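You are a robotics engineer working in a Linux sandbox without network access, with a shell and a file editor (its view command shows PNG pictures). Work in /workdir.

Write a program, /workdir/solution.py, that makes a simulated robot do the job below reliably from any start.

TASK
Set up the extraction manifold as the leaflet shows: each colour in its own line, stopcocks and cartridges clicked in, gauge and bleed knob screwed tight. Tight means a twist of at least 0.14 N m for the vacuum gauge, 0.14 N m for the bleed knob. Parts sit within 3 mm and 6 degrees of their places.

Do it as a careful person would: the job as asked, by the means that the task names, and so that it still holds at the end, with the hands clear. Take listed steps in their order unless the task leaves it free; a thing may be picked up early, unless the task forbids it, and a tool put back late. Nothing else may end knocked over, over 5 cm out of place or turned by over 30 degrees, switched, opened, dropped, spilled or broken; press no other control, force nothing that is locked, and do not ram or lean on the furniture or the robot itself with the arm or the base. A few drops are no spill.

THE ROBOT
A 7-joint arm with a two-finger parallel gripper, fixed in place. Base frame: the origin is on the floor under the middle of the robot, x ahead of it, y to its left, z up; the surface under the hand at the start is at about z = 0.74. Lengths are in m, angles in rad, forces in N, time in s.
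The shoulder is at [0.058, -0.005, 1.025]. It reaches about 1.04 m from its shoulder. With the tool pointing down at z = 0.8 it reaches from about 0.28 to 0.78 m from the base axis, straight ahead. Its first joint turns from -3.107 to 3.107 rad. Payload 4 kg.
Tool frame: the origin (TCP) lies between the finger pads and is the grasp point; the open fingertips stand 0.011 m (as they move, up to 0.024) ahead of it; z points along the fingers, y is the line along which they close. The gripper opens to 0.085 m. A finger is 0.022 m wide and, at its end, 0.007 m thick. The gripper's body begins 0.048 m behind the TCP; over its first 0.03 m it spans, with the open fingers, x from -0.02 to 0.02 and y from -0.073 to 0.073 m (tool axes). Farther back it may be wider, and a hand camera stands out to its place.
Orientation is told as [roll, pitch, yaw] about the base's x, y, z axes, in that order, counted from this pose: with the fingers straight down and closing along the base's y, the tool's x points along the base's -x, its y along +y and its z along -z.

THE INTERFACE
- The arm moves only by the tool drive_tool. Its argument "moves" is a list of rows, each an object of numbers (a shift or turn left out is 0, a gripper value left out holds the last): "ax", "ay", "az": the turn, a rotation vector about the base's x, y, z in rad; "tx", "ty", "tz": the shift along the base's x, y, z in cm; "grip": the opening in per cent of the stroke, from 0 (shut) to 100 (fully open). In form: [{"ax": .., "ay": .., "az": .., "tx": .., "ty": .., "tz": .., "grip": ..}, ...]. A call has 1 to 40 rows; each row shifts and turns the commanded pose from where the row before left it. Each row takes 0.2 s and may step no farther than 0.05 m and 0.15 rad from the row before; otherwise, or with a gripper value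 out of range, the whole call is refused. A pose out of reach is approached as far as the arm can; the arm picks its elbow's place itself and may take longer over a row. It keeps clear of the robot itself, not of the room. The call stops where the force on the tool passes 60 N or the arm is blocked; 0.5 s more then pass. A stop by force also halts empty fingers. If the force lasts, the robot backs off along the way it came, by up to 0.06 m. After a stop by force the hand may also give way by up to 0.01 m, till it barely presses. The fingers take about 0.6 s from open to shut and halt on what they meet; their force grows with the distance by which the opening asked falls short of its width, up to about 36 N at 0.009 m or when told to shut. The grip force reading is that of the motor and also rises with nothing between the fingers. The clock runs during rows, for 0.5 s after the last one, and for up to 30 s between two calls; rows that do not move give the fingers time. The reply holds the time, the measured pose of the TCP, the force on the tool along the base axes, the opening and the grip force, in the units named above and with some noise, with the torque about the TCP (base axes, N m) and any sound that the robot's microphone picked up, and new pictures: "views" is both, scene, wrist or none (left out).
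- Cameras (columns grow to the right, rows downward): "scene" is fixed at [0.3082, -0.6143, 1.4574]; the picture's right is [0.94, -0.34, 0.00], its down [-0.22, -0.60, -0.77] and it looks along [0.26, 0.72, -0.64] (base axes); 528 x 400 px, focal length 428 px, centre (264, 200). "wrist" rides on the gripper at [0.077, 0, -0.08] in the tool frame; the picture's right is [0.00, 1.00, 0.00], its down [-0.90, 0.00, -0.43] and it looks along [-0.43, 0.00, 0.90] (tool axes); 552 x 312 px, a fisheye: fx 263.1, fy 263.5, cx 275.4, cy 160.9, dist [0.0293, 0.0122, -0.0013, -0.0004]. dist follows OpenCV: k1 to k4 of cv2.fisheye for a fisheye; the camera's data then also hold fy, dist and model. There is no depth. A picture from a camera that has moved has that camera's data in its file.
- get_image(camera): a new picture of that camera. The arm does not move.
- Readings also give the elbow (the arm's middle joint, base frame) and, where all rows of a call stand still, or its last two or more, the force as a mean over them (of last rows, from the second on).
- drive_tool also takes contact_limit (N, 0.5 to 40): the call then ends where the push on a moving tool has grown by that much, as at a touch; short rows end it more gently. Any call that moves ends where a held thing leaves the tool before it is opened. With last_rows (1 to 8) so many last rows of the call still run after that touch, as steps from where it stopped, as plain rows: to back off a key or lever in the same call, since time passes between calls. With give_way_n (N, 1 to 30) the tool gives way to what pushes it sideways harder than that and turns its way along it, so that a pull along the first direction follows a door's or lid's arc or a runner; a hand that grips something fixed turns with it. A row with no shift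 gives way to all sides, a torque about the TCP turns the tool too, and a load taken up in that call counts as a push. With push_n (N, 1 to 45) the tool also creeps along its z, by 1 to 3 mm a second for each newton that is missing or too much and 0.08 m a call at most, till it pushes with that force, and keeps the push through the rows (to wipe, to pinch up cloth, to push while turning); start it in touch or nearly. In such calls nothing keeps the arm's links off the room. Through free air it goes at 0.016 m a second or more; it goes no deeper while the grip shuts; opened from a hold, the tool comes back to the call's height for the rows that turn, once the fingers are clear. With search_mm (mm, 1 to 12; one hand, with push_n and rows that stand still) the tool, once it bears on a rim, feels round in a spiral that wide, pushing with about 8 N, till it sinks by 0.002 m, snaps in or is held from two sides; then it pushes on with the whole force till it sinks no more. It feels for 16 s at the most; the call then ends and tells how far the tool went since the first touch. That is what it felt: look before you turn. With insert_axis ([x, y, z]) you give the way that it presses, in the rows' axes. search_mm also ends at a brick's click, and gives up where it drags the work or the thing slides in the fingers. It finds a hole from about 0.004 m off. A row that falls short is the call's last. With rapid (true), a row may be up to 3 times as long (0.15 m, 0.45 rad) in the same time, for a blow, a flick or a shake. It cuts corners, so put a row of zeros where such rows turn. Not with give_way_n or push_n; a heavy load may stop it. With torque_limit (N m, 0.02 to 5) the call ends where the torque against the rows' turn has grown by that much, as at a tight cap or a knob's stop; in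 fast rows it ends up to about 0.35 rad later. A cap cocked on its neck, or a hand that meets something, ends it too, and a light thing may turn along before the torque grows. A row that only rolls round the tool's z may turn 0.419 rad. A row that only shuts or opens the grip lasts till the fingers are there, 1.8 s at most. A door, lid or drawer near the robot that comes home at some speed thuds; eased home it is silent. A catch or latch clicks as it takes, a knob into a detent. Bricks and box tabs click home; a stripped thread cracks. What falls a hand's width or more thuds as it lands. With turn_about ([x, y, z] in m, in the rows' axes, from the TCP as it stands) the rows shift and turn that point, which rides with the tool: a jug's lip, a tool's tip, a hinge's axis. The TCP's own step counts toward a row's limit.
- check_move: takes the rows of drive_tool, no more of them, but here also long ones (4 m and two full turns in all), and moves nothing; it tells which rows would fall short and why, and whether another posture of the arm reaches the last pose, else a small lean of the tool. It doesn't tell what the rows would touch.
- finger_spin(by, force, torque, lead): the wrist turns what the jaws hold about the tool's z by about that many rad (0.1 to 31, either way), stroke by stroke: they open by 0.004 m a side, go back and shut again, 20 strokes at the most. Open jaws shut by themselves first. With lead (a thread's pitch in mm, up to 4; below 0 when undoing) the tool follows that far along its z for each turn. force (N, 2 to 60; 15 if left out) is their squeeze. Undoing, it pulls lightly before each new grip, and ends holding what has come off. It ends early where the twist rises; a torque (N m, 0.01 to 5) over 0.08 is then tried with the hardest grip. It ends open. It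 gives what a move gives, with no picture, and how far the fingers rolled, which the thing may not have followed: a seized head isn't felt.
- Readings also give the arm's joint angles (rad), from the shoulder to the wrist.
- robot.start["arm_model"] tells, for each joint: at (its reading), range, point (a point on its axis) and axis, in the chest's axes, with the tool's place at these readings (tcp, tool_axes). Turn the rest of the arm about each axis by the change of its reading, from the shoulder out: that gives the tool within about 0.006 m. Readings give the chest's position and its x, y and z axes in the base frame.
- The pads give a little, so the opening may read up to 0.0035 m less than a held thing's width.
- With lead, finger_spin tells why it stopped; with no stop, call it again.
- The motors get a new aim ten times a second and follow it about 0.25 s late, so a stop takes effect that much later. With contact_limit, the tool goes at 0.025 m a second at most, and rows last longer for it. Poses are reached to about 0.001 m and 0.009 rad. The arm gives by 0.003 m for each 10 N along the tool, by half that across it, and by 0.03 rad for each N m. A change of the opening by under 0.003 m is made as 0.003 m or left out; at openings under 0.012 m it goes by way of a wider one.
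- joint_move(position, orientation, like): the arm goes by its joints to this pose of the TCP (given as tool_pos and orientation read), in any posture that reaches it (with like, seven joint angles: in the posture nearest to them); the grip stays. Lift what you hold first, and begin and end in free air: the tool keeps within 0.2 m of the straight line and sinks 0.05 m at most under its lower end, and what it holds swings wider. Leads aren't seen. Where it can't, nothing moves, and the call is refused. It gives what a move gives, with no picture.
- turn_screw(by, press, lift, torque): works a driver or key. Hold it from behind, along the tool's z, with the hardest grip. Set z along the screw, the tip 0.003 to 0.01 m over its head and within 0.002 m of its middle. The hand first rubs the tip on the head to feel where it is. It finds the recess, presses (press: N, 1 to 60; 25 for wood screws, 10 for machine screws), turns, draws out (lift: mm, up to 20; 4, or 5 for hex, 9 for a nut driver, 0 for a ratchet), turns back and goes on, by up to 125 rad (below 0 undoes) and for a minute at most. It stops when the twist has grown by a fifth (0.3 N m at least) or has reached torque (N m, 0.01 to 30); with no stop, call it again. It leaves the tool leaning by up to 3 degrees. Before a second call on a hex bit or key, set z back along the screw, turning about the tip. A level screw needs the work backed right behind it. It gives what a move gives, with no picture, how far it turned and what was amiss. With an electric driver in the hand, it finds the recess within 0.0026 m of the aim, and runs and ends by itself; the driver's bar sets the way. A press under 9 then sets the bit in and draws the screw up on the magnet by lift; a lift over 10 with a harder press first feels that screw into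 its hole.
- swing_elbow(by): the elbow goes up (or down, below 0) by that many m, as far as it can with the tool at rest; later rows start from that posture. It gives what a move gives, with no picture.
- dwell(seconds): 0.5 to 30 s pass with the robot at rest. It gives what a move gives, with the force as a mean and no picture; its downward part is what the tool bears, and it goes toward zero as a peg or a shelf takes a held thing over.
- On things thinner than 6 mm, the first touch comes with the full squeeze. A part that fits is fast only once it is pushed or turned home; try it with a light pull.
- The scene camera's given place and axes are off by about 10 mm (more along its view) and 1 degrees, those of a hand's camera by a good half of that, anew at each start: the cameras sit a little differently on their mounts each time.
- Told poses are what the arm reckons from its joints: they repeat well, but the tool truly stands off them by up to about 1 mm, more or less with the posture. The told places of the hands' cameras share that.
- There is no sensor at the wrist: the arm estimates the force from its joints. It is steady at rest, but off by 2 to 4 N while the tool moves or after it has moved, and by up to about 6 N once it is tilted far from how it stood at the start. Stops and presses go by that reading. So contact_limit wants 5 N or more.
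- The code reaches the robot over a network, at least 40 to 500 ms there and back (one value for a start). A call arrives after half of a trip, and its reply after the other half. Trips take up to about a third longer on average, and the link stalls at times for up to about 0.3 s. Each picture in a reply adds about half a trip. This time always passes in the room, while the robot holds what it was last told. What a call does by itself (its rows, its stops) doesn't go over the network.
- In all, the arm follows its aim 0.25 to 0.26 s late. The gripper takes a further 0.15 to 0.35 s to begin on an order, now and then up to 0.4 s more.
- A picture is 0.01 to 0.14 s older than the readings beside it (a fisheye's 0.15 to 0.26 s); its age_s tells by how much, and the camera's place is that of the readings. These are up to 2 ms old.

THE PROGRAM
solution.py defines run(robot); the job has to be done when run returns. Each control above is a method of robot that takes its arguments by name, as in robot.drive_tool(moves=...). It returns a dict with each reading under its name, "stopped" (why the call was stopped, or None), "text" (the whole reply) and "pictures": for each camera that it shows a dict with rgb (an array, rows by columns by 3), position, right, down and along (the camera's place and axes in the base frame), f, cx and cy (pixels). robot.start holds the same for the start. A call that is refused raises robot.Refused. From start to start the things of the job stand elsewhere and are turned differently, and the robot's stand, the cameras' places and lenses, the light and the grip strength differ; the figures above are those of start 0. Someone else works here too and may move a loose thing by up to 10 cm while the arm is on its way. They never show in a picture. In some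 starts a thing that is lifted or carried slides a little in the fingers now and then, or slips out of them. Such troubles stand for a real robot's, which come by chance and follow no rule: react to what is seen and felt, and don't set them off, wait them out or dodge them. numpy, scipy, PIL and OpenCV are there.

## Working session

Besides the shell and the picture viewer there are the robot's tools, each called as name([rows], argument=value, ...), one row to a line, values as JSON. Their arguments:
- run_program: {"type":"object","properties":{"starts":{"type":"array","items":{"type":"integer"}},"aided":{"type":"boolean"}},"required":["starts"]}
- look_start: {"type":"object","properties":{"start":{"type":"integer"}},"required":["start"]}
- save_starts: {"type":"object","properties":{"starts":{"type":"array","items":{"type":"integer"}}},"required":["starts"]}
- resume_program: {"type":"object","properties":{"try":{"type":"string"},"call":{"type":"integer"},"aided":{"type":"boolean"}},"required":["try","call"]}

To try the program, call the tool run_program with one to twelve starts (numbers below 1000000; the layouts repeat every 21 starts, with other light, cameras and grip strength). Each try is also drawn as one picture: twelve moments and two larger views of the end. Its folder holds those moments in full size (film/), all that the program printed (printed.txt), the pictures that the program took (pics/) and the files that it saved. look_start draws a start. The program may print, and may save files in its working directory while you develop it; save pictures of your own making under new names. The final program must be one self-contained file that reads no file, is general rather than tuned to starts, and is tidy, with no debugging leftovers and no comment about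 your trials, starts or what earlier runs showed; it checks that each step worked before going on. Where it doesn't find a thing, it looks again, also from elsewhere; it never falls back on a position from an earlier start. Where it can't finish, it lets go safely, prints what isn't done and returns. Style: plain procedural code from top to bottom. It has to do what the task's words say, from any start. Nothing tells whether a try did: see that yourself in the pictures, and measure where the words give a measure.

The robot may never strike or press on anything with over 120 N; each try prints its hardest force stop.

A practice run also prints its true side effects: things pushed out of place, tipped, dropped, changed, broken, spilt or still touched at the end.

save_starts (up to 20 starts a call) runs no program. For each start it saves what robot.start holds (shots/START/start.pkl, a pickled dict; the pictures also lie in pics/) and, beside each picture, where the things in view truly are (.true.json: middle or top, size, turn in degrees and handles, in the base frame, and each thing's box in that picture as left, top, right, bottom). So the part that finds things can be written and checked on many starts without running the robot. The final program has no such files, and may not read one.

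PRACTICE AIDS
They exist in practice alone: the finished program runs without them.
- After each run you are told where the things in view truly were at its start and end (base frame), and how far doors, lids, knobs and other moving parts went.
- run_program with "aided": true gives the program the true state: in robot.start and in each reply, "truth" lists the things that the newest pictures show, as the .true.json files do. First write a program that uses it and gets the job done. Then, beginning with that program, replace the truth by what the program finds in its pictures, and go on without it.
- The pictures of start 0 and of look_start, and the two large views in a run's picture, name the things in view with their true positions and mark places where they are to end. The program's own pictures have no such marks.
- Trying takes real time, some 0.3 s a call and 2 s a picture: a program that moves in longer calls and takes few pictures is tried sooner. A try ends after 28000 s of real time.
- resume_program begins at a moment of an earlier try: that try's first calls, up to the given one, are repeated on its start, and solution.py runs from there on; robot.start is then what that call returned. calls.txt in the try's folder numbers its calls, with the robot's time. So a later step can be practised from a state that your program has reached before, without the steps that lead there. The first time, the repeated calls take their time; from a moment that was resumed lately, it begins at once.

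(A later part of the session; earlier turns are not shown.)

```bash
cd /workdir && cat src/b_vision.py src/c_search.py
```

```text
# ---------------------------------------------------------------- pictures

def develop(raw, tool, gap):
    """A hand camera's picture as layers (each colour, any colour, lightness) with its pose."""
    rgb = raw["rgb"].astype(np.float32) / 255
    sample = rgb[10:200:3, 40:-40:3].reshape(-1, 3)
    sample = sample[(sample.min(1) > 0.15) & (sample.max(1) < 0.95)]
    gain = np.ones(3, np.float32)
    for tolerance in (0.3, 0.12, 0.06):
        shown = sample * gain
        grey = sample[np.ptp(shown, axis=1) < tolerance * shown.max(1)]
        if len(grey) > 50:
            gain = np.median(grey.max(1)[:, None] / grey, axis=0)
    rgb = cv2.GaussianBlur(np.minimum(rgb * gain, 1), (0, 0), 0.6)
    hue, saturation, value = cv2.split(cv2.cvtColor(rgb, cv2.COLOR_RGB2HSV))
    layers = [saturation * value * np.clip(2 - 2 * abs((hue - middle + 180) % 360 - 180) / width, 0, 1)
              for middle, width in HUES]
    u, _, vt = np.linalg.svd(np.array([raw["right"], raw["down"], raw["along"]], float).T)
    told = pose(*raw["position"])
    told[:3, :3] = u @ vt
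    return {"layers": np.array(layers + [saturation * value, rgb.mean(2)], np.float32), "told": told, "pose": told, "tool": tool,
            "fingers": placed(fingers(gap), tool), "dist": raw["dist"],
            "focal": np.array([raw["f"], raw["fy"]]), "centre": np.array([raw["cx"], raw["cy"]])}


def project(picture, points):
    q = apply(inverse(picture["pose"]), points)
    radius = np.hypot(q[..., 0], q[..., 1]) + 1e-9
    angle = np.arctan2(radius, q[..., 2])
    a2, (k1, k2, k3, k4) = np.minimum(angle * angle, 2), picture["dist"]
    bent = angle * (1 + a2 * (k1 + a2 * (k2 + a2 * (k3 + a2 * k4))))
    return picture["centre"] + picture["focal"] * q[..., :2] * (bent / radius)[..., None]


def framed(picture, pixels, border=4):
    height, width = picture["layers"].shape[1:]
    u, v = pixels[..., 0], pixels[..., 1]
    return ((u > border) & (u < width - border) & (v > border) & (v < height - border)
            & (np.hypot(u - width / 2, v - height / 2) < 0.52 * width))


def in_front(shape, eye, points):
    """The opaque pieces that might hide some of the points, and the first piece in any case."""
    middle = points.mean(0)
    way, offsets = middle - eye, shape[0][:, :3, 3] - eye
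    aside = offsets - np.clip(offsets @ way / (way @ way), 0, 1)[:, None] * way
    near = np.linalg.norm(aside, axis=1) < np.linalg.norm(shape[1], axis=1) + np.linalg.norm(points - middle, axis=1).max()
    near[0] = True
    return picked(shape, near & (shape[3] != GLASS))


def measure(picture, shape, reach, blockers):
    """Looks for the shape's edges within reach (pixels).

    Gives their points, their offsets in pixels, the offsets' change with the points, and
    whether an edge was found.
    """
    eye = picture["pose"][:3, 3]
    points, across, looks = edges(shape, eye)
    if not len(points):
        return points, np.zeros(0), points, np.zeros(0, bool)
    pixels = project(picture, points)
    normal = project(picture, points + across) - pixels
    length = np.linalg.norm(normal, axis=1)[:, None]
    normal /= length
    free = framed(picture, pixels)
    blockers = in_front(joined([picture["fingers"]] + blockers), eye, points)
    for side in (-1.5, 1.5):
        free &= cast(blockers, eye, points + side * across / length)[1] > 1
    points, looks, pixels, normal = points[free], looks[free], pixels[free], normal[free]
    if not len(points):
        return points, np.zeros(0), points, np.zeros(0, bool)
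    steps, each = np.arange(-reach - 2.5, reach + 2.51, 0.5), np.arange(len(points))
    where = (pixels[:, None] + steps[:, None] * normal[:, None]).astype(np.float32)
    profiles = np.array([cv2.remap(layer, where, None, cv2.INTER_LINEAR, borderMode=cv2.BORDER_REPLICATE)
                         for layer in picture["layers"]])
    own, light, steps = profiles[np.minimum(looks, DARK), each], profiles[DARK], steps[4:-4]
    drop, darkening = own[:, 3:-5] - own[:, 5:-3], light[:, 3:-5] - light[:, 5:-3]
    purity = np.maximum(own - 0.01, 0) / (light + 0.1)
    shaded = -0.6 * darkening * np.clip((purity[:, :-8] - purity[:, 8:]) / 0.06, 0, 1)
    drop[looks < BRASS] = np.maximum(drop, shaded)[looks < BRASS]
    drop[looks == DARK] *= -1
    drop[looks == PALE] = np.maximum(drop, -0.25 * drop)[looks == PALE]
    drop[looks == BRASS] = np.maximum(drop, np.maximum(0.6 * darkening, -0.3 * darkening))[looks == BRASS]
    peaks = (drop[:, 1:-1] >= drop[:, :-2]) & (drop[:, 1:-1] >= drop[:, 2:])
    best = (peaks * drop[:, 1:-1] / (1 + (steps[1:-1] / reach) ** 2)).argmax(1) + 1
    before, peak, after = (drop[each, best + k] for k in (-1, 0, 1))
    offsets = steps[best] + 0.25 * np.clip((after - before) / (2 * peak - before - after + 1e-6), -1, 1)
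    found = peaks[each, best - 1] & (peak > 0.025)
    slopes = np.stack([((project(picture, points + 1e-4 * axis) - pixels) * normal).sum(1) / 1e-4
                       for axis in np.eye(3)], 1)
    return points, offsets, slopes, found


def equations(sighting, frame, reach):
    """Weighted rows that tell the sighting's offsets from a small screw in the frame, and the weights."""
    points, offsets, slopes, found = sighting
    slopes = slopes @ frame[:3, :3]
    rows = np.c_[slopes, np.cross(apply(inverse(frame), points), slopes)]
    weight = found * np.sqrt(min(1, 40 / max(found.sum(), 1))) / max(0.4, reach / 4)
    return rows * weight[:, None], offsets * weight, weight


def solve(rows, offsets, spreads, so_far):
    """The step that explains most of the offsets, keeping the sum of steps within its spreads."""
    trust, step = np.ones(len(offsets)), np.zeros(len(spreads))
    scale = 1.5 * np.median(abs(offsets[offsets != 0])) if offsets.any() else 1
    for shrink in (1, 0.8, 0.6, 0.5):
        trust = 1 / (1 + ((offsets - rows @ step) / max(scale * shrink * 2, 0.3)) ** 2)
        scaled = rows * spreads
        step = spreads * np.linalg.solve(scaled.T @ (scaled * trust[:, None]) + np.eye(len(spreads)),
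                                         scaled.T @ (trust * offsets) - so_far / np.maximum(spreads, 1e-9))
    return step


def fit(shape, T, pictures, spreads, frame, blockers):
    """Moves the shape from T onto its edges in the pictures.

    The spreads tell how far it may shift along and turn about the axes of the frame. Besides, all
    edges may show a little too far out or in, and each of several pictures may be a little off.
    Gives the pose and, for each edge point, whether it was met.
    """
    spreads = np.r_[spreads, 0.3, [0.0006 * (len(pictures) > 1)] * 3 * len(pictures)]
    total, start = np.zeros(len(spreads)), inverse(frame) @ T
    pixel = min(apart(picture["pose"], frame) / picture["focal"][0] for picture in pictures)
    for reach in np.clip(np.round(np.array([0.007, 0.005, 0.003, 0.0015, 0]) / pixel), 1.5, 12):
        parts = []
        for i, picture in enumerate(pictures):
            own = slice(7 + 3 * i, 10 + 3 * i)
            here = frame @ pose(*total[own])
            sighting = measure(picture, placed(shape, here @ screw(total[:6]) @ start), reach, blockers)
            by_thing, offsets, weights = equations(sighting, here @ pose(*total[:3]), reach)
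            rows = np.zeros((len(offsets), len(total)))
            rows[:, :6], rows[:, 6], rows[:, own] = by_thing, weights, by_thing[:, :3]
            parts.append((rows, offsets, sighting[3] & (abs(sighting[1]) < 0.9)))
        rows, offsets, met = joined(parts)
        if len(offsets) < 8:
            return T, np.zeros(0, bool)
        total[6] = 0
        total = total + solve(rows, offsets, spreads, total)
    return frame @ screw(total[:6]) @ start, met


def share_of(met, doubt=12):
    """The share of edge points that were met, counted lower where there are few."""
    return met.sum() / (len(met) + doubt)


# ---------------------------------------------------------------- searching

CELL = 0.0025


def worth(picture, blockers):
    """How much each pixel counts: nothing on the fingers and blockers, little near them."""
    height, width = picture["layers"].shape[1:]
    mask = framed(picture, np.stack(np.meshgrid(np.arange(width), np.arange(height)), -1)).astype(np.uint8)
    for shape in [picture["fingers"]] + blockers:
        for piece in zip(*picked(shape, shape[3] != GLASS)):
            pixels = project(picture, surface(*piece[:3], max(piece[1].max() / 2, 0.005)))
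            if framed(picture, pixels).any():
                cv2.fillConvexPoly(mask, cv2.convexHull(pixels.round().astype(np.int32)), 0)
    return np.clip((cv2.distanceTransform(mask, cv2.DIST_L2, 3) - 2) / 4, 0, 1)


def plan_of(pictures, low, high, blockers=()):
    """Readies the pictures to be seen from above, over the area from low to high."""
    xs, ys = (a + CELL * np.arange(4 * np.ceil((b - a) / CELL / 4)) for a, b in zip(low, high))
    return {"grid": np.stack(np.meshgrid(xs, ys, indexing="ij"), -1),
            "views": [(picture, worth(picture, list(blockers))) for picture in pictures]}


def slices(plan, level, layer):
    """Each picture's layer on the plan's cells at a height, with where it is valid and its weight."""
    size = plan["grid"].shape[1::-1]
    rough = cv2.resize(plan["grid"], None, fx=0.25, fy=0.25, interpolation=cv2.INTER_AREA)
    rough = np.dstack([rough, np.full(rough.shape[:2], level)])
    for picture, valid in plan["views"]:
        pixels = cv2.resize(project(picture, rough).astype(np.float32), size)
        valid = cv2.remap(valid, pixels, None, cv2.INTER_LINEAR)
        near = cv2.resize(np.linalg.norm(rough - picture["pose"][:3, 3], axis=2).astype(np.float32) ** -4, size)
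        yield cv2.remap(picture["layers"][layer], pixels, None, cv2.INTER_LINEAR), valid, valid * near


def evidence(plan, level, look, radius):
    """Up to 1 for each cell: whether a spot of this look and radius shows there, at that height."""
    if (level, look, radius) not in plan:
        total, weights = 0, 5.0
        for values, valid, weight in slices(plan, level, min(look, DARK)):
            both = np.dstack([values * valid, valid + 1e-4])
            inner = cv2.GaussianBlur(both, (0, 0), 0.55 * radius / CELL)
            outer = cv2.blur(both, (2 * round(2.2 * radius / CELL) + 1,) * 2)
            rise = (inner[..., 0] / inner[..., 1] - outer[..., 0] / outer[..., 1]) * (-1 if look == DARK else 1)
            total, weights = total + weight * rise / (abs(rise) + 0.05), weights + weight
        plan[level, look, radius] = np.tanh(2 * total / weights)
    return plan[level, look, radius]


def spots(shape):
    """The shape as spots seen from above: on coloured and pale pieces, and inside bright and dark rims.

    Each has a place, a look, a radius and a weight.
    """
    coloured, pale = [], []
    for frame, half, _, look in zip(*picked(shape, (shape[3] <= TINTED) | (shape[3] == PALE))):
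        extent = abs(frame[:3, :3]) @ half
        long = extent[:2].argmax()
        radius, count = extent[1 - long], max(1, round(extent[long] / extent[1 - long] / 1.5))
        for step in ((np.arange(count) + 0.5) / count * 2 - 1) * extent[long]:
            if 0.0015 < radius < 0.02:
                spot = frame[:3, 3] + step * np.eye(3)[long], min(look, BRIGHT), max(radius, 0.003)
                (pale if look == PALE else coloured).append(spot)
    points, across, looks = edges(shape, (TABLE + 0.8) * UP)
    radius = max(0.003, np.ptp(points, axis=0).max() / 40)
    inside = points - 0.4 * radius * across / np.linalg.norm(across, axis=1)[:, None]
    rims = [(point, look, radius) for point, look in zip(inside, looks) if look in (DARK, BRIGHT)]
    groups = (coloured, 2), (pale, min(len(pale) / 3, 1)), (rims[::len(rims) // 24 + 1], min(len(rims) / 12, 1.5))
    return [spot + (weight / len(group),) for group, weight in groups for spot in group]


def guesses(plan, shape, rests):
    """The poses, with scores, in which the shape's spots agree best with the plan."""
    found = []
    for rest, turns in rests:
        marks = spots(placed(shape, rest))
        for yaw in turns:
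            score = 0
            for point, look, radius, weight in marks:
                shown = evidence(plan, round(point[2] / 0.004) * 0.004, look, round(radius, 3))
                x, y, _ = apply(pose(yaw=yaw), point) / CELL
                shown = cv2.warpAffine(shown, np.float32([[1, 0, -y], [0, 1, -x]]), shown.shape[::-1])
                score = score + shown * float(weight / sum(mark[3] for mark in marks))
            for _ in range(max(4, 16 // len(turns))):
                i, j = np.unravel_index(score.argmax(), score.shape)
                found.append((float(score[i, j]), plan["grid"][i, j], pose(*plan["grid"][i, j], yaw=yaw) @ rest))
                cv2.circle(score, (int(j), int(i)), 8, -1, -1)
    kept = []
    for score, place, T in sorted(found, key=lambda guess: -guess[0]):
        rivals = [other for _, there, other in kept if np.linalg.norm(place - there) < 0.015]
        unlike = all(np.trace(other[:3, :3].T @ T[:3, :3]) < 2.5 or abs(other[2, 3] - T[2, 3]) > 0.005 for other in rivals)
        if len(kept) < 24 and len(rivals) < 4 and unlike and (not kept or score > kept[0][0] - 0.25):
            kept.append((score, place, T))
    return [(score, T) for score, _, T in kept]


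def rests_of(kind):
    """The ways in which a thing may rest at the origin, each with the turns worth trying."""
    def turns(count):
        return np.arange(count) * 2 * np.pi / count

    def lying(height, roll=0.0, pitch=np.pi / 2):
        return pose(z=TABLE + height, pitch=pitch) @ pose(z=-HEIGHT[kind] / 2, yaw=roll), turns(16)

    if kind == "stopcock":
        return [lying(0.007, roll) for roll in (0.33, -0.6, -1.57, -2.54, -3.47)] + [(pose(z=TABLE + 0.0125), turns(8))]
    if kind == "cup":
        return [(pose(z=TABLE), [0]), (pose(z=TABLE + 0.006), [0]), lying(0.0142), lying(0.0142, pitch=1.134)]
    if kind in ROWS:
        return [lying(0.008)]
    if kind in ("leaflet", "apparatus"):
        return [(pose(z=TABLE), np.linspace(-0.1, 0.1, 7))]
    return [(pose(z=TABLE), turns(1 if kind in STUDS else 120))]


def stands(T):
    return T[2, 2] > 0.9


def middle_of(kind, T):
    return apply(T, [0, 0, HEIGHT.get(kind, 0.04) / 2])


def best_views(pictures, point, count):
    """The nearest pictures that show the point. Those from straight above come later, as tops glare there."""
    def drawback(picture):
        way = picture["pose"][:3, 3] - point
        return np.linalg.norm(way) * (1.3 if way[2] > 0.93 * np.linalg.norm(way) else 1)

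    shown = [p for p in pictures if framed(p, project(p, point), 20)
             and cast(p["fingers"], p["pose"][:3, 3], point[None])[1][0] > 1]
    return sorted(shown, key=drawback)[:count]


def settle(kind, shape, T, pictures, blockers):
    """Fits a thing that rests on something: it may shift, turn and roll, but hardly rise or tip."""
    turn = 0 if kind in HEIGHT and kind != "stopcock" else 0.3
    if stands(T):
        tip = 0.015 if kind in HEIGHT and T[2, 3] > TABLE + 0.002 else 0
        frame, spreads = pose(*middle_of(kind, T), yaw_of(T)), (0.01, 0.01, tip / 50, tip, tip, turn)
    else:
        frame = pose(*middle_of(kind, T), np.arctan2(T[1, 2], T[0, 2]))
        spreads = (0.01, 0.01, 0, turn, 0.01, 0.3)
    return fit(shape, T, pictures, spreads, frame, blockers)


def trails(picture, point, colour):
    """Whether the colour at a point runs on far from it, as from a plug along its cable."""
    layer, (u, v) = picture["layers"][colour], project(picture, point).astype(int)
    patches = cv2.connectedComponents((layer >= 0.3 * layer[v - 1:v + 2, u - 1:u + 2].mean()).astype(np.uint8))[1]
    length = np.ptp(np.argwhere(patches == patches[v, u]), axis=0).max() / picture["focal"][0]
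    return length * np.linalg.norm(picture["pose"][:3, 3] - point) > 0.06


def likeliest(kind, shape, tried, pictures, blockers):
    """The best of some guesses after each was fitted, and the share of its edges that were met."""
    best = (-1, None, 0)
    for score, T in tried:
        views = best_views(pictures, middle_of(kind, T), 3)
        if views:
            plug = kind == "stopcock" and not stands(T) and np.mean(
                [trails(view, middle_of(kind, T), shape[3].min()) for view in views]) > 0.6
            T, met = settle(kind, shape, T, views, blockers)
            met &= not plug
            best = max(best, (score / 2 + share_of(met, 80), T, share_of(met)), key=lambda entry: entry[0])
    return best[1:]


def recognise(kind, shape, T, pictures, blockers):
    """Fits a thing near T. One that lies is also tried end for end, and in its other ways of lying."""
    tried = [(0, T)]
    if not stands(T):
        x, y, _ = middle_of(kind, T)
        tried += [(0, pose(x, y, yaw=np.arctan2(T[1, 2], T[0, 2]) + flip) @ rest)
                  for rest, _ in rests_of(kind) if not stands(rest) for flip in (0, np.pi)]
    return likeliest(kind, shape, tried, pictures, blockers)


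def find(kind, shape, pictures, low, high, blockers):
    """The likeliest pose of a thing in an area, and the share of its edges that show there."""
    tried = guesses(plan_of(pictures, low, high, blockers), shape, rests_of(kind))
    T, share = likeliest(kind, shape, tried, pictures, blockers)
    return (T, share) if T is None else recognise(kind, shape, T, pictures, blockers)


def table_edge(pictures, low, high, axis, sense):
    """Where the grey table ends along an axis, if the pictures show that."""
    plan = plan_of(pictures, low, high)
    tint, light, weight = (sum(values ** power * weight for values, _, weight in slices(plan, TABLE, layer)).sum(1 - axis)
                           for layer, power in ((TINTED, 1), (DARK, 1), (DARK, 0)))
    profile = (tint / (light + 1e-6))[::sense]
    rises = np.array([profile[i:i + 12].min() - np.median(profile[i - 12:i]) for i in range(12, len(profile) - 12)])
    rises[weight[::sense][24:] < 100] = 0
    places = (plan["grid"][:, 0, 0], plan["grid"][0, :, 1])[axis][::sense][12:-12]
    return places[rises.argmax()] if rises.max() > 0.14 else None


def calibrated(pictures, shape, T):
    """The hand camera's error on its mount, from pictures of one thing taken from several sides.

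    Also gives the share of the thing's edges that were met.
    """
    spreads = np.r_[[0.008] * 3, [0.015] * 3, 0.02, 0.02, 0, 0, 0, 0.1, [0.0004] * 3 * len(pictures)]
    total = np.zeros(len(spreads))
    for reach in (20, 14, 9, 6, 4, 2.5, 1.5, 1.5):
        parts = []
        for i, picture in enumerate(pictures):
            picture["pose"], own = picture["told"] @ screw(total[:6]), slice(12 + 3 * i, 15 + 3 * i)
            here = pose(*total[own]) @ T @ screw(total[6:12])
            sighting = measure(picture, placed(shape, here), reach, [])
            by_thing, offsets, _ = equations(sighting, here, reach)
            rows = np.zeros((len(offsets), len(total)))
            rows[:, :6], rows[:, 6:12] = -equations(sighting, picture["pose"], reach)[0], by_thing
            rows[:, own] = equations(sighting, pose(), reach)[0][:, :3]
            parts.append((rows, offsets, sighting[3] & (abs(sighting[1]) < 0.9)))
        rows, offsets, met = joined(parts)
        total = total + solve(rows, offsets, spreads, total)
    return screw(total[:6]), met.mean()
```

```bash
cd /workdir && cat src/d_motion.py src/e_things.py
```

```text
# ---------------------------------------------------------------- the arm

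DOWN = np.diag([-1.0, 1, -1, 1])
SHOULDER = np.array([0.06, 0, 1.0248])
UPPER_ARM, FOREARM, WRIST_TO_TCP = 0.4207, 0.3144, 0.3095
LIMITS = np.array([3.05, 2.2, 3.05, 2.53, 3.05, 2.04, 3.05])

# The robot, its last readings, and what is known of the things. Filled by run().
state = {}


def posture(T):
    """Joint angles that put the tool at T with the elbow up."""
    wrist = T[:3, 3] - WRIST_TO_TCP * T[:3, 2] - SHOULDER
    bend = np.arccos(np.clip((wrist @ wrist - UPPER_ARM ** 2 - FOREARM ** 2) / (2 * UPPER_ARM * FOREARM), -1, 1))
    turn = np.arctan2(wrist[1], wrist[0])
    lean = np.arctan2(np.hypot(*wrist[:2]), wrist[2]) - np.arctan2(FOREARM * np.sin(bend), UPPER_ARM + FOREARM * np.cos(bend))
    M = inverse(pose(yaw=turn, pitch=lean + bend)) @ T @ pose(yaw=np.pi)
    twist, nod, roll = -np.arctan2(M[1, 2], M[0, 2]), np.arccos(np.clip(M[2, 2], -1, 1)), -np.arctan2(M[2, 1], -M[2, 0])
    both = (np.array([turn, lean, 0, bend, twist, nod, roll]),
            np.array([turn, lean, 0, bend, wrap(twist + np.pi), -nod, wrap(roll + np.pi)]))
    return max(both, key=lambda joints: min(leeway(joints), 0.3) - 0.05 * abs(joints[4]))


def leeway(joints):
    """How far the joints are from their limits and the elbow from straight."""
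    return min((LIMITS - abs(joints)).min(), joints[3] - 0.2)


def tool_at(joints):
    elbow = pose(*SHOULDER, *joints[:2]) @ pose(z=UPPER_ARM, yaw=-joints[2], pitch=joints[3])
    wrist = elbow @ pose(z=FOREARM, yaw=-joints[4], pitch=joints[5])
    return wrist @ pose(z=WRIST_TO_TCP, yaw=np.pi - joints[6])


def within_reach(T):
    """T, drawn in toward the robot as far as the arm needs."""
    wrist = T[:3, 3] - WRIST_TO_TCP * T[:3, 2] - SHOULDER
    allowed = np.sqrt(max(0.729 ** 2 - wrist[2] ** 2, 0))
    return pose(*wrist[:2] * min(allowed / np.hypot(*wrist[:2]) - 1, 0)) @ T


def note(reply):
    """Takes over a reply's readings."""
    tool = pose(*reply["tool_pos"])
    tool[:3, :3] = Rotation.from_euler("xyz", reply["orientation"]).as_matrix()
    state.update(tool=tool @ DOWN, gap=reply["finger_gap"], joints=np.array(reply["joint angles"]))
    if state["held"]:
        if "left the tool" in (reply["stopped"] or "") or state["gap"] < PARTS[state["held"][0]].width - 0.003:
            state["held"] = None
            raise Stuck("it slipped out of the fingers")
        state["things"][state["held"]] = state["tool"] @ state["hold"]
    return reply


def call(control, **arguments):
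    return note(getattr(state["robot"], control)(**arguments))


def move(*goals, step=0.04, gap=None, **options):
    """Drives the tool in straight lines through the goals."""
    rows, here = [], state["tool"]
    for goal in goals:
        change = np.r_[goal[:3, 3] - here[:3, 3], unscrew(goal @ inverse(here))[3:]]
        count = int(max(1, np.ceil(np.linalg.norm(change[:3]) / step), np.ceil(np.linalg.norm(change[3:]) / 0.14)))
        change = change * [100, 100, 100, 1, 1, 1] / count
        rows += [dict(zip(("tx", "ty", "tz", "ax", "ay", "az"), change.tolist())) for _ in range(count)]
        here = goal
    if gap is not None:
        rows[0]["grip"] = min(100 * gap / OPEN, 100)
    for first in range(0, len(rows), 40):
        reply = call("drive_tool", moves=rows[first:first + 40], **options)
        if reply["stopped"]:
            break
    return reply


def jaws(gap):
    return call("drive_tool", moves=[{"grip": float(np.clip(100 * gap / OPEN, 0, 100))}])


def photograph():
    """A picture from the hand camera, with the arm at rest."""
    raw = call("drive_tool", moves=[{}], views="wrist")["pictures"]["wrist"]
    picture = develop(raw, state["tool"], state["gap"])
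    picture["pose"] = picture["told"] @ state["mount"]
    trace_picture(picture)  #DBG
    return picture


# ---------------------------------------------------------------- keeping clear

def called(name):
    return name[0] if len(name) == 1 else f"{name[0]} of the {COLOURS[name[1]]} line"


def others(*names):
    """The shapes of all known things but these, where they are."""
    return [placed(shape_of(*name), T) for name, T in state["things"].items() if name not in names]


def obstacles(*names):
    shape = joined(others(*names) + [solids(state["room"])])
    return picked(shape, shape[1].min(1) > 0.0003)


def outside_of(name):
    """Points all over a thing, in its own frame, without margins."""
    shape = shape_of(*name)
    return np.insert(np.concatenate([surface(*piece[:3], 0.012) for piece in zip(*shape)]), 3, 0, axis=1)


def laden_hand():
    """The hand as it is, with what it holds."""
    body = hand(round(state["gap"], 3))
    if state["held"]:
        body = np.r_[body, np.insert(apply(state["hold"], outside_of(state["held"])[:, :3]), 3, 0, axis=1)]
    return body


def clearance(body, T, shape):
    return (distances(shape, apply(T, body[:, :3])) - body[:, 3]).min()


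def ease(T, rise=0.03):
    """How well the arm can work at T and a little above: about 0.5 at best, minus infinity if not at all."""
    joints = posture(T)
    room = min(leeway(joints), leeway(posture(raised(T, rise))))
    if room < 0.05 or T[2, 2] > -0.55:
        return -np.inf
    return 0.5 * min(room / 0.45, 1) - 0.6 * np.arccos(min(-T[2, 2], 1)) - 0.02 * abs(joints[6]) - max(0.3 - abs(joints[5]), 0)


def crowding(T, gap, shape):
    """How tight it is for the hand to come down to T: from 0 to 1, infinity if it would touch."""
    least = 0.015
    for height in (0, 0.012, 0.03, 0.06):
        least = min(least, clearance(hand(round(gap, 3)), raised(T, height), shape))
        if least < 0.001:
            return np.inf
    return 1 - np.sqrt(least / 0.015)


def best_of(options, loss):
    """Of the options (merit, item), the one whose merit is highest after its item's loss."""
    best = (-np.inf, None)
    for merit, item in sorted(options, key=lambda option: -option[0]):
        if merit > best[0]:
            best = max(best, (merit - loss(item), item), key=lambda option: option[0])
    return best


def ascent(T, level):
    """Poses from T up to a level, drawing in where the arm can't reach."""
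    rise = level - T[2, 3]
    return [within_reach(raised(T, height)) for height in np.linspace(0, rise, int(np.ceil(rise / 0.035)) + 1)[1:]] \
        if rise > 0.002 else []


def travel(goal):
    """Takes the hand, with what it holds, up, across and down to the goal.

    A long way leads over whatever low thing may have been put there unseen.
    """
    body, shape, start = laden_hand(), obstacles(state["held"]), state["tool"]
    wanted = min(clearance(body, start, shape), clearance(body, goal, shape), 0.02) - 0.002
    if abs(posture(goal) - posture(start)).max() < 0.35 and abs(posture(goal) - state["joints"]).max() < 0.7 and all(
            clearance(body, start @ screw(share * unscrew(inverse(start) @ goal)), shape) > wanted
            for share in np.linspace(0, 1, 8)):
        return arrived(move(goal), goal)
    routes, unseen = [], TABLE + min(0.03 + apart(start, goal) / 2, 0.1)
    cluttered = joined([shape, solids([box(0.2, 1.2, -1, 1, 0.6, unseen, PLAIN)])])
    for level in np.arange(min(start[2, 3], goal[2, 3]), 1.2, 0.025):
        up, down = ascent(start, level), ascent(goal, level)
        first, last = ([start] + up)[-1], ([goal] + down)[-1]
        begin = state["joints"] + (posture(first) - posture(start)) * [1, 1, 0, 1, 0, 0, 0]
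        begin[5] -= np.cos(begin[4]) * (begin - state["joints"])[[1, 3]].sum()
        error = first[:3, 3] - tool_at(begin)[:3, 3]
        across = [pose(*(1 - share) * error) @ tool_at(begin + share * (posture(last) - begin))
                  for share in np.linspace(0, 1, 21)]
        margin = min([clearance(body, T, cluttered) - 0.022 for T in across]
                     + [clearance(body, T, shape) - min(wanted, 0.002) for T in up + down])
        routes.append((min(margin, 0), -level, up, across, down))
        if margin >= 0:
            break
    _, _, up, across, down = max(routes, key=lambda route: route[:2])
    trace_route(routes)  #DBG
    if up:
        arrived(move(*up), up[-1])
    swing(across)
    if down:
        arrived(move(*down[-2::-1], goal), goal)


def swing(path):
    """Goes to the path's end by the joints or, where that is refused, along the path."""
    goal = path[-1]
    orientation = Rotation.from_matrix((goal @ DOWN)[:3, :3]).as_euler("xyz")
    try:
        reply = call("joint_move", position=goal[:3, 3].tolist(), orientation=orientation.tolist(), like=posture(goal).tolist())
    except state["robot"].Refused:
        trace("   REFUSED", state["tool"][:3, 3], state["joints"], goal[:3, 3], posture(goal))  #DBG
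        reply = move(*path[1:])
    arrived(reply, goal)


def arrived(reply, goal, within=0.01):
    if apart(state["tool"], goal) > within:
        raise Stuck(f"the arm stopped short ({reply['stopped']})")


def view_pose(point, distance, yaw, lean):
    """The tool's pose from which the camera looks at the point."""
    return pose(*point, yaw, lean) @ DOWN @ pose(*-(CAMERA + distance * SIGHT))


def look_at(point, distance, yaw=np.pi, lean=0.0):
    """A picture of the point from about that distance and lean, the yaw counted from the point's bearing."""
    body, shape, options = laden_hand(), obstacles(state["held"]), []
    for more, turn, tip in itertools.product((0, 0.03, 0.07, 0.12), (0, -0.3, 0.3, -0.8, 0.8), (0, 0.3, 0.6)):
        T = within_reach(view_pose(point, distance + more, np.arctan2(point[1], point[0]) + yaw + turn, lean + tip))
        off = np.linalg.norm(np.cross(point - apply(T, CAMERA), T[:3, :3] @ SIGHT))
        options.append((min(ease(T, 0), -1) - 10 * (more + off) - abs(turn) - tip, T))
    _, T = best_of(options, lambda T: 0 if clearance(body, T, shape) > 0.025 else np.inf)
    if T is None:
        raise Stuck("there is no room to look")
    travel(T)
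    return photograph()


# ---------------------------------------------------------------- knowing where things are

SEEN = 0.26     # the share of its edges that a thing shows at least


def family(name):
    """A thing and all that stands in or on it."""
    return [name] + [kin for part, host in state["on"].items() if host == name for kin in family(part)]


def figure(name):
    """The shape of a thing's family, in the thing's own frame."""
    back = inverse(state["things"][name])
    return joined([placed(shape_of(*kin), back @ state["things"][kin]) for kin in family(name)])


def shift(name, T):
    change = T @ inverse(state["things"][name])
    for kin in family(name):
        state["things"][kin] = change @ state["things"][kin]


def confirmed(name, pictures):
    """Whether the pictures show the thing near its known pose, which is then corrected."""
    T, share = recognise(name[0], shape_of(*name), state["things"][name], pictures, others(name))
    trace_fit("confirm", name, T, share, pictures)  #DBG
    if share > SEEN:
        shift(name, T)
    return share > SEEN


def overhead(x, y):
    """A picture straight down from high over the table."""
    travel(within_reach(view_pose((x, y, TABLE), 0.4, np.pi, 0.447)))
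    return photograph()


def overview():
    """Pictures of all the table."""
    rows = (0.40, 0.57, 0.74)
    return [overhead(x, state["end"] - 0.17 - 0.23 * column) for column in range(4) for x in rows[::(-1) ** column]]


def seek(name, pictures, low, high, rejected=()):
    """Takes the likeliest place in an area for the thing's, and gives the share of its edges that show there."""
    known = name in state["things"]
    T, share = find(name[0], figure(name) if known else shape_of(*name), pictures, np.maximum(low, state["area"][0]),
                    np.minimum(high, state["area"][1]), others(*family(name)) + list(rejected))
    trace_fit("seek", name, T, share, pictures)  #DBG
    if T is None:
        raise Stuck(f"the {called(name)} can't be seen")
    if known:
        shift(name, T)
    state["things"][name] = T
    return share


def as_shown(name, picture, point):
    """A thing's pose, corrected a little about a point by one picture, and which of its edge points were met."""
    spreads = (0.0005, 0.0005, 0.0004, 0, 0, 0.002)
    return fit(shape_of(*name), state["things"][name], [picture], spreads, pose(*point), others(name))


def recheck(name, picture, point):
    """Takes over where a picture shows a thing, if it does so clearly. Gives which edge points were met."""
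    T, met = as_shown(name, picture, point)
    if len(met) > 50: trace_fit("recheck", name, T, share_of(met), [picture])  #DBG
    if len(met) > 50 and share_of(met) > 0.38:
        shift(name, raised(T, state["things"][name][2, 3] - T[2, 3]))
    return met


def close_looks(name):
    """Two pictures of a thing's known place, from different sides."""
    point = middle_of(name[0], state["things"][name])
    if name[0] in HEIGHT:
        return [look_at(point, 0.17, yaw, 0.1) for yaw in (2.3, -2.3)]
    across = yaw_of(state["things"][name]) - np.arctan2(point[1], point[0])
    return [look_at(point, 0.23, across + side, 0) for side in (np.pi / 2, -np.pi / 2)]


def locate(name):
    """Makes sure of a thing's pose by two close looks, which it gives.

    If the thing is gone, it is sought nearby and then all over the table, leaving out what was mistaken for it.
    """
    base, rejected = name, []
    while base in state["on"]:
        base = state["on"][base]
    for attempt in range(7):
        pictures = close_looks(name)
        if confirmed(name, pictures[1:]) and confirmed(name, pictures):
            return pictures
        x, y, _ = middle_of(base[0], state["things"][base])
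        if attempt == 0:
            wide = [look_at(np.array([x, y, TABLE]), 0.36, yaw, 0.3) for yaw in (-1.9, np.pi, 1.9)]
            seek(base, wide, (x - 0.2, y - 0.2), (x + 0.2, y + 0.2))
        elif attempt < 6:
            wide = overview() if attempt in (1, 4) else wide
            rejected = [] if attempt == 5 else rejected + [solids([cylinder(0.015, TABLE, TABLE + 0.04, PLAIN, x, y)])]
            seek(base, wide, *state["area"], rejected)
    raise Stuck(f"the {called(name)} can't be found")


def explore():
    """Finds the table's ends and gives pictures of all of it. A shelf stands beyond its left end."""
    pictures = []
    for y in (-0.1, 0.1, 0.3, 0.5):
        pictures.append(overhead(0.45, y))
        end = state["end"] = table_edge(pictures, (0.36, -0.3), (0.6, 0.8), 1, 1)
        if end is not None:
            break
    else:
        raise Stuck("the table's end can't be seen")
    state["room"].append(box(0, 1.2, end + 0.02, end + 0.5, 0, 2, PLAIN))
    pictures = overview()
    front = table_edge(pictures, (0.1, -0.3), (0.5, 0.2), 0, -1)
    if front is None:
        raise Stuck("the table's front can't be seen")
    state["room"].append(box(front + 0.68, front + 1, -1, 1, 0, 2, PLAIN))
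    state["area"] = np.array([[front + 0.025, end - 1.1], [front + 0.66, end - 0.02]])
    trace("table", front, end)  #DBG
    return pictures


def calibrate(pictures, close):
    """Learns from pictures of the lid how the camera sits on its mount."""
    lid = state["things"]["lid",]
    state["mount"], share = calibrated(close + best_views(pictures, lid[:3, 3], 4 if close else 7), shape_of("lid"), lid)
    for picture in pictures + close:
        picture["pose"] = picture["told"] @ state["mount"]
    trace("mount", unscrew(state["mount"]) * 1000, share)  #DBG
    return share


def sort_rack():
    """Tells which colour stands in which place of the rack."""
    name, things = ("full rack",), state["things"]
    pictures = locate(name)
    rack = things["rack",] = things.pop(name)
    for kind, row in ROWS.items():
        shares = [[share_of(settle(kind, shape_of(kind, line), rack @ pose(x, row, 0.004), pictures, [])[1]) for x in SLOTS]
                  for line in range(4)]
        order = max(itertools.permutations(range(4)), key=lambda order: np.array(shares)[range(4), order].sum())
        trace(kind, order, np.round(shares, 2).tolist())  #DBG
        for line, slot in enumerate(order):
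            things[kind, line], state["on"][kind, line] = rack @ pose(SLOTS[slot], row, 0.004), ("rack",)


def survey():
    """Calibrates the camera and finds all things."""
    large = [("lid",), ("carrier",), ("chamber",), ("leaflet",), ("apparatus",), ("full rack",), ("holder",)]
    pictures = explore()
    for _ in range(3):
        state["things"] = {}
        seek(("lid",), pictures, *state["area"])
        calibrate(pictures, [])
        for name in large:
            seek(name, pictures, *state["area"])
        close = locate(("lid",))
        point = middle_of("lid", state["things"]["lid",])
        close += [look_at(point, 0.18, yaw, lean) for yaw, lean in ((0.55, 0), (2.3, 0), (np.pi, 0.6), (-2.3, 0), (-0.55, 0))]
        if calibrate(pictures, close) > 0.5:
            break
        pictures = overview()
    else:
        raise Stuck("the camera can't be calibrated")
    for name in large:
        confirmed(name, pictures)
    small = [("stopcock", line) for line in range(4)] + [("gauge",), ("bleed knob",)] + [("cup", line) for line in range(4)]
    for name in [name for name in small if seek(name, pictures + close, *state["area"]) < 0.4]:
        locate(name)
    sort_rack()
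```

```bash
cd /workdir && cat src/f_job.py | head -290
```

```text
# ---------------------------------------------------------------- taking hold

TURNS = np.arange(24) * np.pi / 12
FLATS = (np.arange(8) + 0.5) * np.pi / 4    # of a stopcock's hub
BODY, HANDLE = [0, 1, 2], [3, 4]            # a stopcock's pieces
Grip = collections.namedtuple("Grip", "tool width final drawback")


def heading_of(T):
    """Where a lying thing's top points, or how a standing thing is turned."""
    return yaw_of(T) if stands(T) else np.arctan2(T[1, 2], T[0, 2])


def grips(kind, T):
    """The ways to hold a part that is at T. From the final ones it can be set upright."""
    part = PARTS[kind]
    if stands(T):
        return [Grip(pose(*apply(T, [0, 0, part.level + 0.009 * lean * (kind == "lid")]), yaw, lean)
                     @ DOWN @ pose(z=-fingertip(part.width)), part.width, True, 0)
                for lean in ((0,) if kind in STUDS else (0, 0.15, 0.3, 0.45, 0.6)) for yaw in TURNS]

    def skimming(level, width, turn, lean, final, drawback):
        """The pads' lowest corners just clear the table, at this level of the part."""
        corner = pose(*apply(T, [0, 0, level])[:2], TABLE + 0.0012, heading_of(T) + turn, lean)
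        return Grip(corner @ DOWN @ pose(np.copysign(0.011, lean), 0, -fingertip(width)), width, final, drawback)

    hub, middle = 0.0335 if kind == "stopcock" else part.level + 0.003, HEIGHT[kind] / 2
    ways = [skimming(hub, part.width, 0, 0.785, True, 0), skimming(hub - 0.0024, part.width, 0, 0.96, True, 0.1),
            skimming(hub + 0.013, part.width, 0, 0, False, 0), skimming(hub - 0.009, part.width, np.pi, 0, False, 0)]
    for side, lean in itertools.product((1, -1), (0, 0.4, -0.4, 0.785, -0.785)):
        offset = side * np.copysign(0.011, lean) * (1 - abs(lean) / 0.785)
        ways.append(skimming(middle + offset, max(part.width, 0.0205), (1 - side) * np.pi / 2, lean, False, 0.4))
        if kind == "stopcock":
            way = skimming(middle, HEIGHT[kind], side * np.pi / 2, lean, False, 0.6)
            ways.append(way._replace(tool=pose(*apply(pose(yaw=heading_of(T) + np.pi / 2), [offset, 0, 0])) @ way.tool))
    return ways


def seat_of(name):
    part = PARTS[name[0]]
    x, y = STUDS.get(name[0], (LINES[name[1]] if len(name) > 1 else 0, 0))
    return state["things"][part.host,] @ pose(x, y, part.height)


def placing(name, hold):
    """The merit and the tool's pose of the best way to set a part in from this hold."""
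    part, shape = PARTS[name[0]], obstacles(name)
    goals = [seat_of(name) @ pose(yaw=turn) @ inverse(hold) for turn in (TURNS if name[0] in HEIGHT else [0])]
    return best_of([(ease(T, part.depth + 0.03), T) for T in goals], lambda T: crowding(T, part.width + 0.01, shape))


def choose_grip(name):
    """The number of the best grip, and whether the part has to be put aside and taken again after it."""
    T, shape, onward = state["things"][name], obstacles(name), {}
    ways = grips(name[0], T)

    def loss(option):
        number, aside = option
        tight, hold = crowding(ways[number].tool, ways[number].width + 0.011, shape), inverse(ways[number].tool) @ T
        if aside or tight == np.inf:
            return tight
        key = round(hold[0, 2], 1) if name[0] in HEIGHT else number
        if key not in onward:
            onward[key] = placing(name, hold)[0]
        return tight + 0.5 - onward[key]

    merits = [ease(way.tool, 0.06) - way.drawback for way in ways]
    options = [(merit, (number, False)) for number, merit in enumerate(merits) if ways[number].final]
    options += [(merit - 3, (number, True)) for number, merit in enumerate(merits)]
    merit, option = best_of(options, loss)
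    trace("grip", name, option, merit)  #DBG
    if option is None:
        raise Stuck("there is no room to take hold of it")
    return option


def way_out():
    """The nearest pose of the tool, level with the present one, from which the held part can go straight up."""
    body, shape, start = laden_hand(), obstacles(state["held"]), state["tool"]
    least = min(clearance(body, raised(start, 0.005), shape) - 0.002, 0.003)
    for distance, turn in itertools.product(np.arange(0, 0.11, 0.02), TURNS[::2]):
        across = [pose(d * np.cos(turn), d * np.sin(turn)) @ start for d in np.linspace(0, distance, 5)]
        path = [raised(T, 0.005) for T in across] + [raised(across[-1], height) for height in np.arange(0.015, 0.1, 0.01)]
        if ease(across[-1]) > -np.inf and all(clearance(body, T, shape) > least for T in path):
            return across[-1]
    return start


def take(name):
    """Picks a part up. Gives whether it has to be put aside and taken again."""
    kind, things = name[0], state["things"]
    if kind in STUDS and name in state["on"]:
        raise Stuck("it is caught on its thread")
    for _ in range(4):
        locate(name)
        planned, (number, aside) = things[name], choose_grip(name)
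        way = grips(kind, planned)[number]
        jaws(max(way.width + 0.011, 0.045))
        travel(raised(way.tool, 0.06))
        if share_of(recheck(name, photograph(), middle_of(kind, planned))) > 0.2 and apart(planned, things[name]) < 0.005:
            break
    else:
        raise Stuck("it looks different from each side")
    way = grips(kind, things[name])[number]
    move(raised(way.tool, 0.04), gap=way.width + 0.011)
    move(raised(way.tool, 0.025))
    arrived(move(way.tool, step=0.005, contact_limit=8), way.tool, 0.003)
    jaws(way.width - 0.005 if kind == "cup" or aside else 0)
    trace_grasp(name, way)  #DBG
    if not PARTS[kind].width - 0.003 < state["gap"] < way.width + 0.003:
        raise Stuck("the fingers missed it")
    hold = inverse(state["tool"]) @ things[name]
    if way.final:
        hold = screw([0, 0, 0, *np.cross(hold[:3, 2], hold[:3, 2] * [1, 0, 1])]) @ hold
        hold[1, 3] = 0
    state["on"].pop(name, None)
    state.update(held=name, hold=hold)
    free = way_out()
    state["origin"] = free @ hold
    if apart(free, state["tool"]) > 0.01:
        trace("   WAY OUT", free[:3, 3] - state["tool"][:3, 3])  #DBG
        move(raised(state["tool"], 0.005), raised(free, 0.005), step=0.005, contact_limit=8)
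    move(*ascent(state["tool"], state["tool"][2, 3] + 0.05), step=0.02)
    return aside


def let_go():
    """Opens the fingers and draws them up."""
    state["held"] = None
    jaws(state["gap"] + 0.01)
    move(*ascent(state["tool"], state["tool"][2, 3] + 0.04), step=0.02)


def put_down(T):
    """Lowers the held part till it rests, about at T, and lets go."""
    goal = T @ inverse(state["hold"])
    travel(raised(goal, 0.05))
    move(raised(goal, -0.001), step=0.005, contact_limit=6)
    let_go()


def unload():
    """Frees the hand after a mishap: a part that isn't in its seat goes back where it was taken from."""
    try:
        if state["held"] and state["held"] not in state["on"]:
            put_down(state["origin"])
    except Stuck as trouble:
        print(f"While putting a part back: {trouble}.")
    let_go()


def spare_place(name, kept_free):
    """A place on the table for the held part, clear of the shapes to be kept free, where it is easy to take again."""
    shape, body, back = joined([obstacles(name)] + kept_free), outside_of(name), inverse(state["hold"])
    rest = inverse(pose(*middle_of(name[0], state["origin"])[:2], 0, heading_of(state["origin"]))) @ state["origin"]
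    standing, options = picked(shape, shape[0][:, 2, 3] > TABLE), []
    turns = TURNS[::2] if stands(rest) else (np.pi, np.pi + 0.7, np.pi - 0.7)
    for x, y in itertools.product(*(np.arange(a + 0.04, b - 0.04, 0.03) for a, b in state["area"].T)):
        for turn in turns if 0.35 < np.hypot(x, y) < 0.75 else ():
            T = pose(x, y, 0, np.arctan2(y, x) + turn) @ rest
            room = min(clearance(body[::3], T, standing), (apply(T, body[:, :3])[:, :2] - state["area"][0]).min() + 0.02)
            if room > 0.015:
                onward = 0 if stands(T) else ease(grips(name[0], T)[0].tool, 0.06)
                options.append((ease(T @ back) + onward + 30 * room - apart(T, state["origin"]), T))
    _, T = best_of(options, lambda T: crowding(T @ back, state["gap"] + 0.01, shape)
                   + (0 if stands(T) else crowding(grips(name[0], T)[0].tool, 0.045, shape)))
    if T is None:
        raise Stuck("there is no room to put it aside")
    return T


# ---------------------------------------------------------------- setting in

def regard_hold(picture):
    """Corrects how the held part sits in the fingers, in which it may have slid down."""
    name, tool = state["held"], state["tool"]
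    frame, best = pose(*apply(tool, [0, 0, 0.015]), yaw_of(tool)), (SEEN, None)
    spreads = (0.001, 0.0004, 0.003, 0, 0.01, 0 if name[0] in HEIGHT and name[0] != "stopcock" else 0.1)
    if name[0] in STUDS:
        spreads = (0.0001, 0, 0.003, 0, 0, 0)
    for drop in (0, 0.006, 0.012):
        T, met = fit(shape_of(*name), raised(state["things"][name], -drop), [picture], spreads, frame, others(name))
        best = max(best, (share_of(met) - 12 * drop, T), key=lambda entry: entry[0])
    trace_fit("hold", name, best[1], best[0], [picture])  #DBG
    if best[1] is not None:
        state["things"][name], state["hold"] = best[1], inverse(tool) @ best[1]
    elif name[0] not in HEIGHT:
        raise Stuck("it has turned in the fingers")


def lined_up(name):
    """The tool's pose that brings the held part to its seat; a round part keeps its turn."""
    seat = seat_of(name)
    if name[0] in HEIGHT:
        seat = seat @ pose(yaw=yaw_of(inverse(seat) @ state["things"][name]))
    return seat @ inverse(state["hold"])


def hover(name):
    """Brings the held part over its seat. Gives whether the thing that takes it seems to be there."""
    _, goal = placing(name, state["hold"])
    if goal is None:
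        raise Stuck("there is no room to set it in")
    travel(raised(goal, PARTS[name[0]].depth + 0.03))
    picture = photograph()
    met = recheck((PARTS[name[0]].host,), picture, seat_of(name)[:3, 3])
    regard_hold(picture)
    return len(met) <= 50 or share_of(met) > SEEN


def set_in(name):
    """Lowers the held part into its seat, looking at both on the way."""
    part = PARTS[name[0]]
    if not hover(name):
        locate((part.host,))
        hover(name)
    for nudge in ((0, 0), (0, 0), (0.0015, 0), (-0.0015, 0), (0, 0.0015), (0, -0.0015)):
        move(raised(lined_up(name), part.depth + 0.01), step=0.01)
        picture = photograph()
        recheck((part.host,), picture, seat_of(name)[:3, 3])
        regard_hold(picture)
        goal = lined_up(name) @ pose(*nudge)
        move(raised(goal, part.depth + 0.005), step=0.003)
        if part.depth > 0.02:
            move(raised(goal, 0.008), step=0.005, contact_limit=6)
        reply = move(raised(goal, -0.009), step=0.002, contact_limit=6)
        left = state["tool"][2, 3] - goal[2, 3]
        trace_seat(name, left, reply)  #DBG
        if reply["stopped"] and (clicks() if name[0] == "cartridge" else left < max(part.depth / 2, 0.003) + 0.005 * (name[0] in STUDS)):
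            state["on"][name] = (part.host,)
            return
        move(raised(goal, part.depth + 0.02), step=0.01)
    raise Stuck("it doesn't go in")


def clicks():
    """Pushes the held part down firmly. Gives whether it clicked."""
    reply = move(raised(state["tool"], -0.03), step=0.0015, contact_limit=31)
    trace_reply("push", reply)  #DBG
    return "snap" in reply["text"]


def handle_contrast(picture, name, turns):
    """For each turn of a stopcock in its port: how much its lever's place stands out from what lies behind."""
    shape, home, eye = shape_of(*name), seat_of(name), picture["pose"][:3, 3]
    error = as_shown(("lid",), picture, home[:3, 3])[0] @ inverse(state["things"]["lid",])
    point, ticks = middle_of("stopcock", error @ home), np.arange(-0.021, 0.021, 0.00035)
    grid = point + np.stack(np.meshgrid(ticks, ticks), -1) @ np.linalg.svd([point - eye])[2][1:]
    layers, pixels, grid = picture["layers"], project(picture, grid).astype(np.float32), grid.reshape(-1, 3)
    ink = cv2.remap(3 * layers[TINTED] - layers[DARK], pixels, None, cv2.INTER_LINEAR).ravel()
    scene = placed(joined([placed(picked(shape, BODY), home)] + others(name)), error)
    behind, depth = cast(in_front(scene, eye, grid), eye, grid)
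    for piece in np.unique(behind):
        ink[behind == piece] -= np.median(ink[behind == piece]) + 0.2
    sights = (cast(placed(picked(shape, HANDLE), error @ home @ pose(yaw=turn)), eye, grid) for turn in turns)
    return np.array([ink[(piece == 1) & (reach < depth)].sum() for piece, reach in sights])


def handle_turn(name):
    """How far the handle of a stopcock in its port is turned from the front.

    It shows best from behind it on either side, against the white lid; so the looks are repeated
    if it is found far from where it was expected.
    """
    things, point = state["things"], middle_of("stopcock", seat_of(name))
    for _ in range(3):
        expected = yaw_of(things[name])
        behind = expected - np.pi / 2 - np.arctan2(point[1], point[0])
        pictures, turn = [look_at(point, 0.15, behind + side, -0.1) for side in (1.1, -1.1)], 0
        recheck(("lid",), pictures[1], point)
        for turns in (np.arange(-np.pi, np.pi, 0.1), np.arange(-0.15, 0.151, 0.015)):
            turn += turns[sum(handle_contrast(picture, name, turn + turns) for picture in pictures).argmax()]
        things[name] = seat_of(name) @ pose(yaw=turn)
        trace_fit("handle", name, things[name], 1, pictures, seat_of(name))  #DBG
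        if abs(wrap(yaw_of(things[name]) - expected)) < 0.35:
            break
    return wrap(turn)


def click_stopcock(name):
    """Turns a stopcock that stands loose in its port till its handle faces the front, and clicks it in.

    It is held by two of its hub's eight flats, as it would roll in any other grip.
    """
    part, shape = PARTS["stopcock"], obstacles(name)

    def above(yaw):
        return seat_of(name) @ pose(z=part.level, yaw=yaw) @ DOWN @ pose(z=-fingertip(part.width))
```

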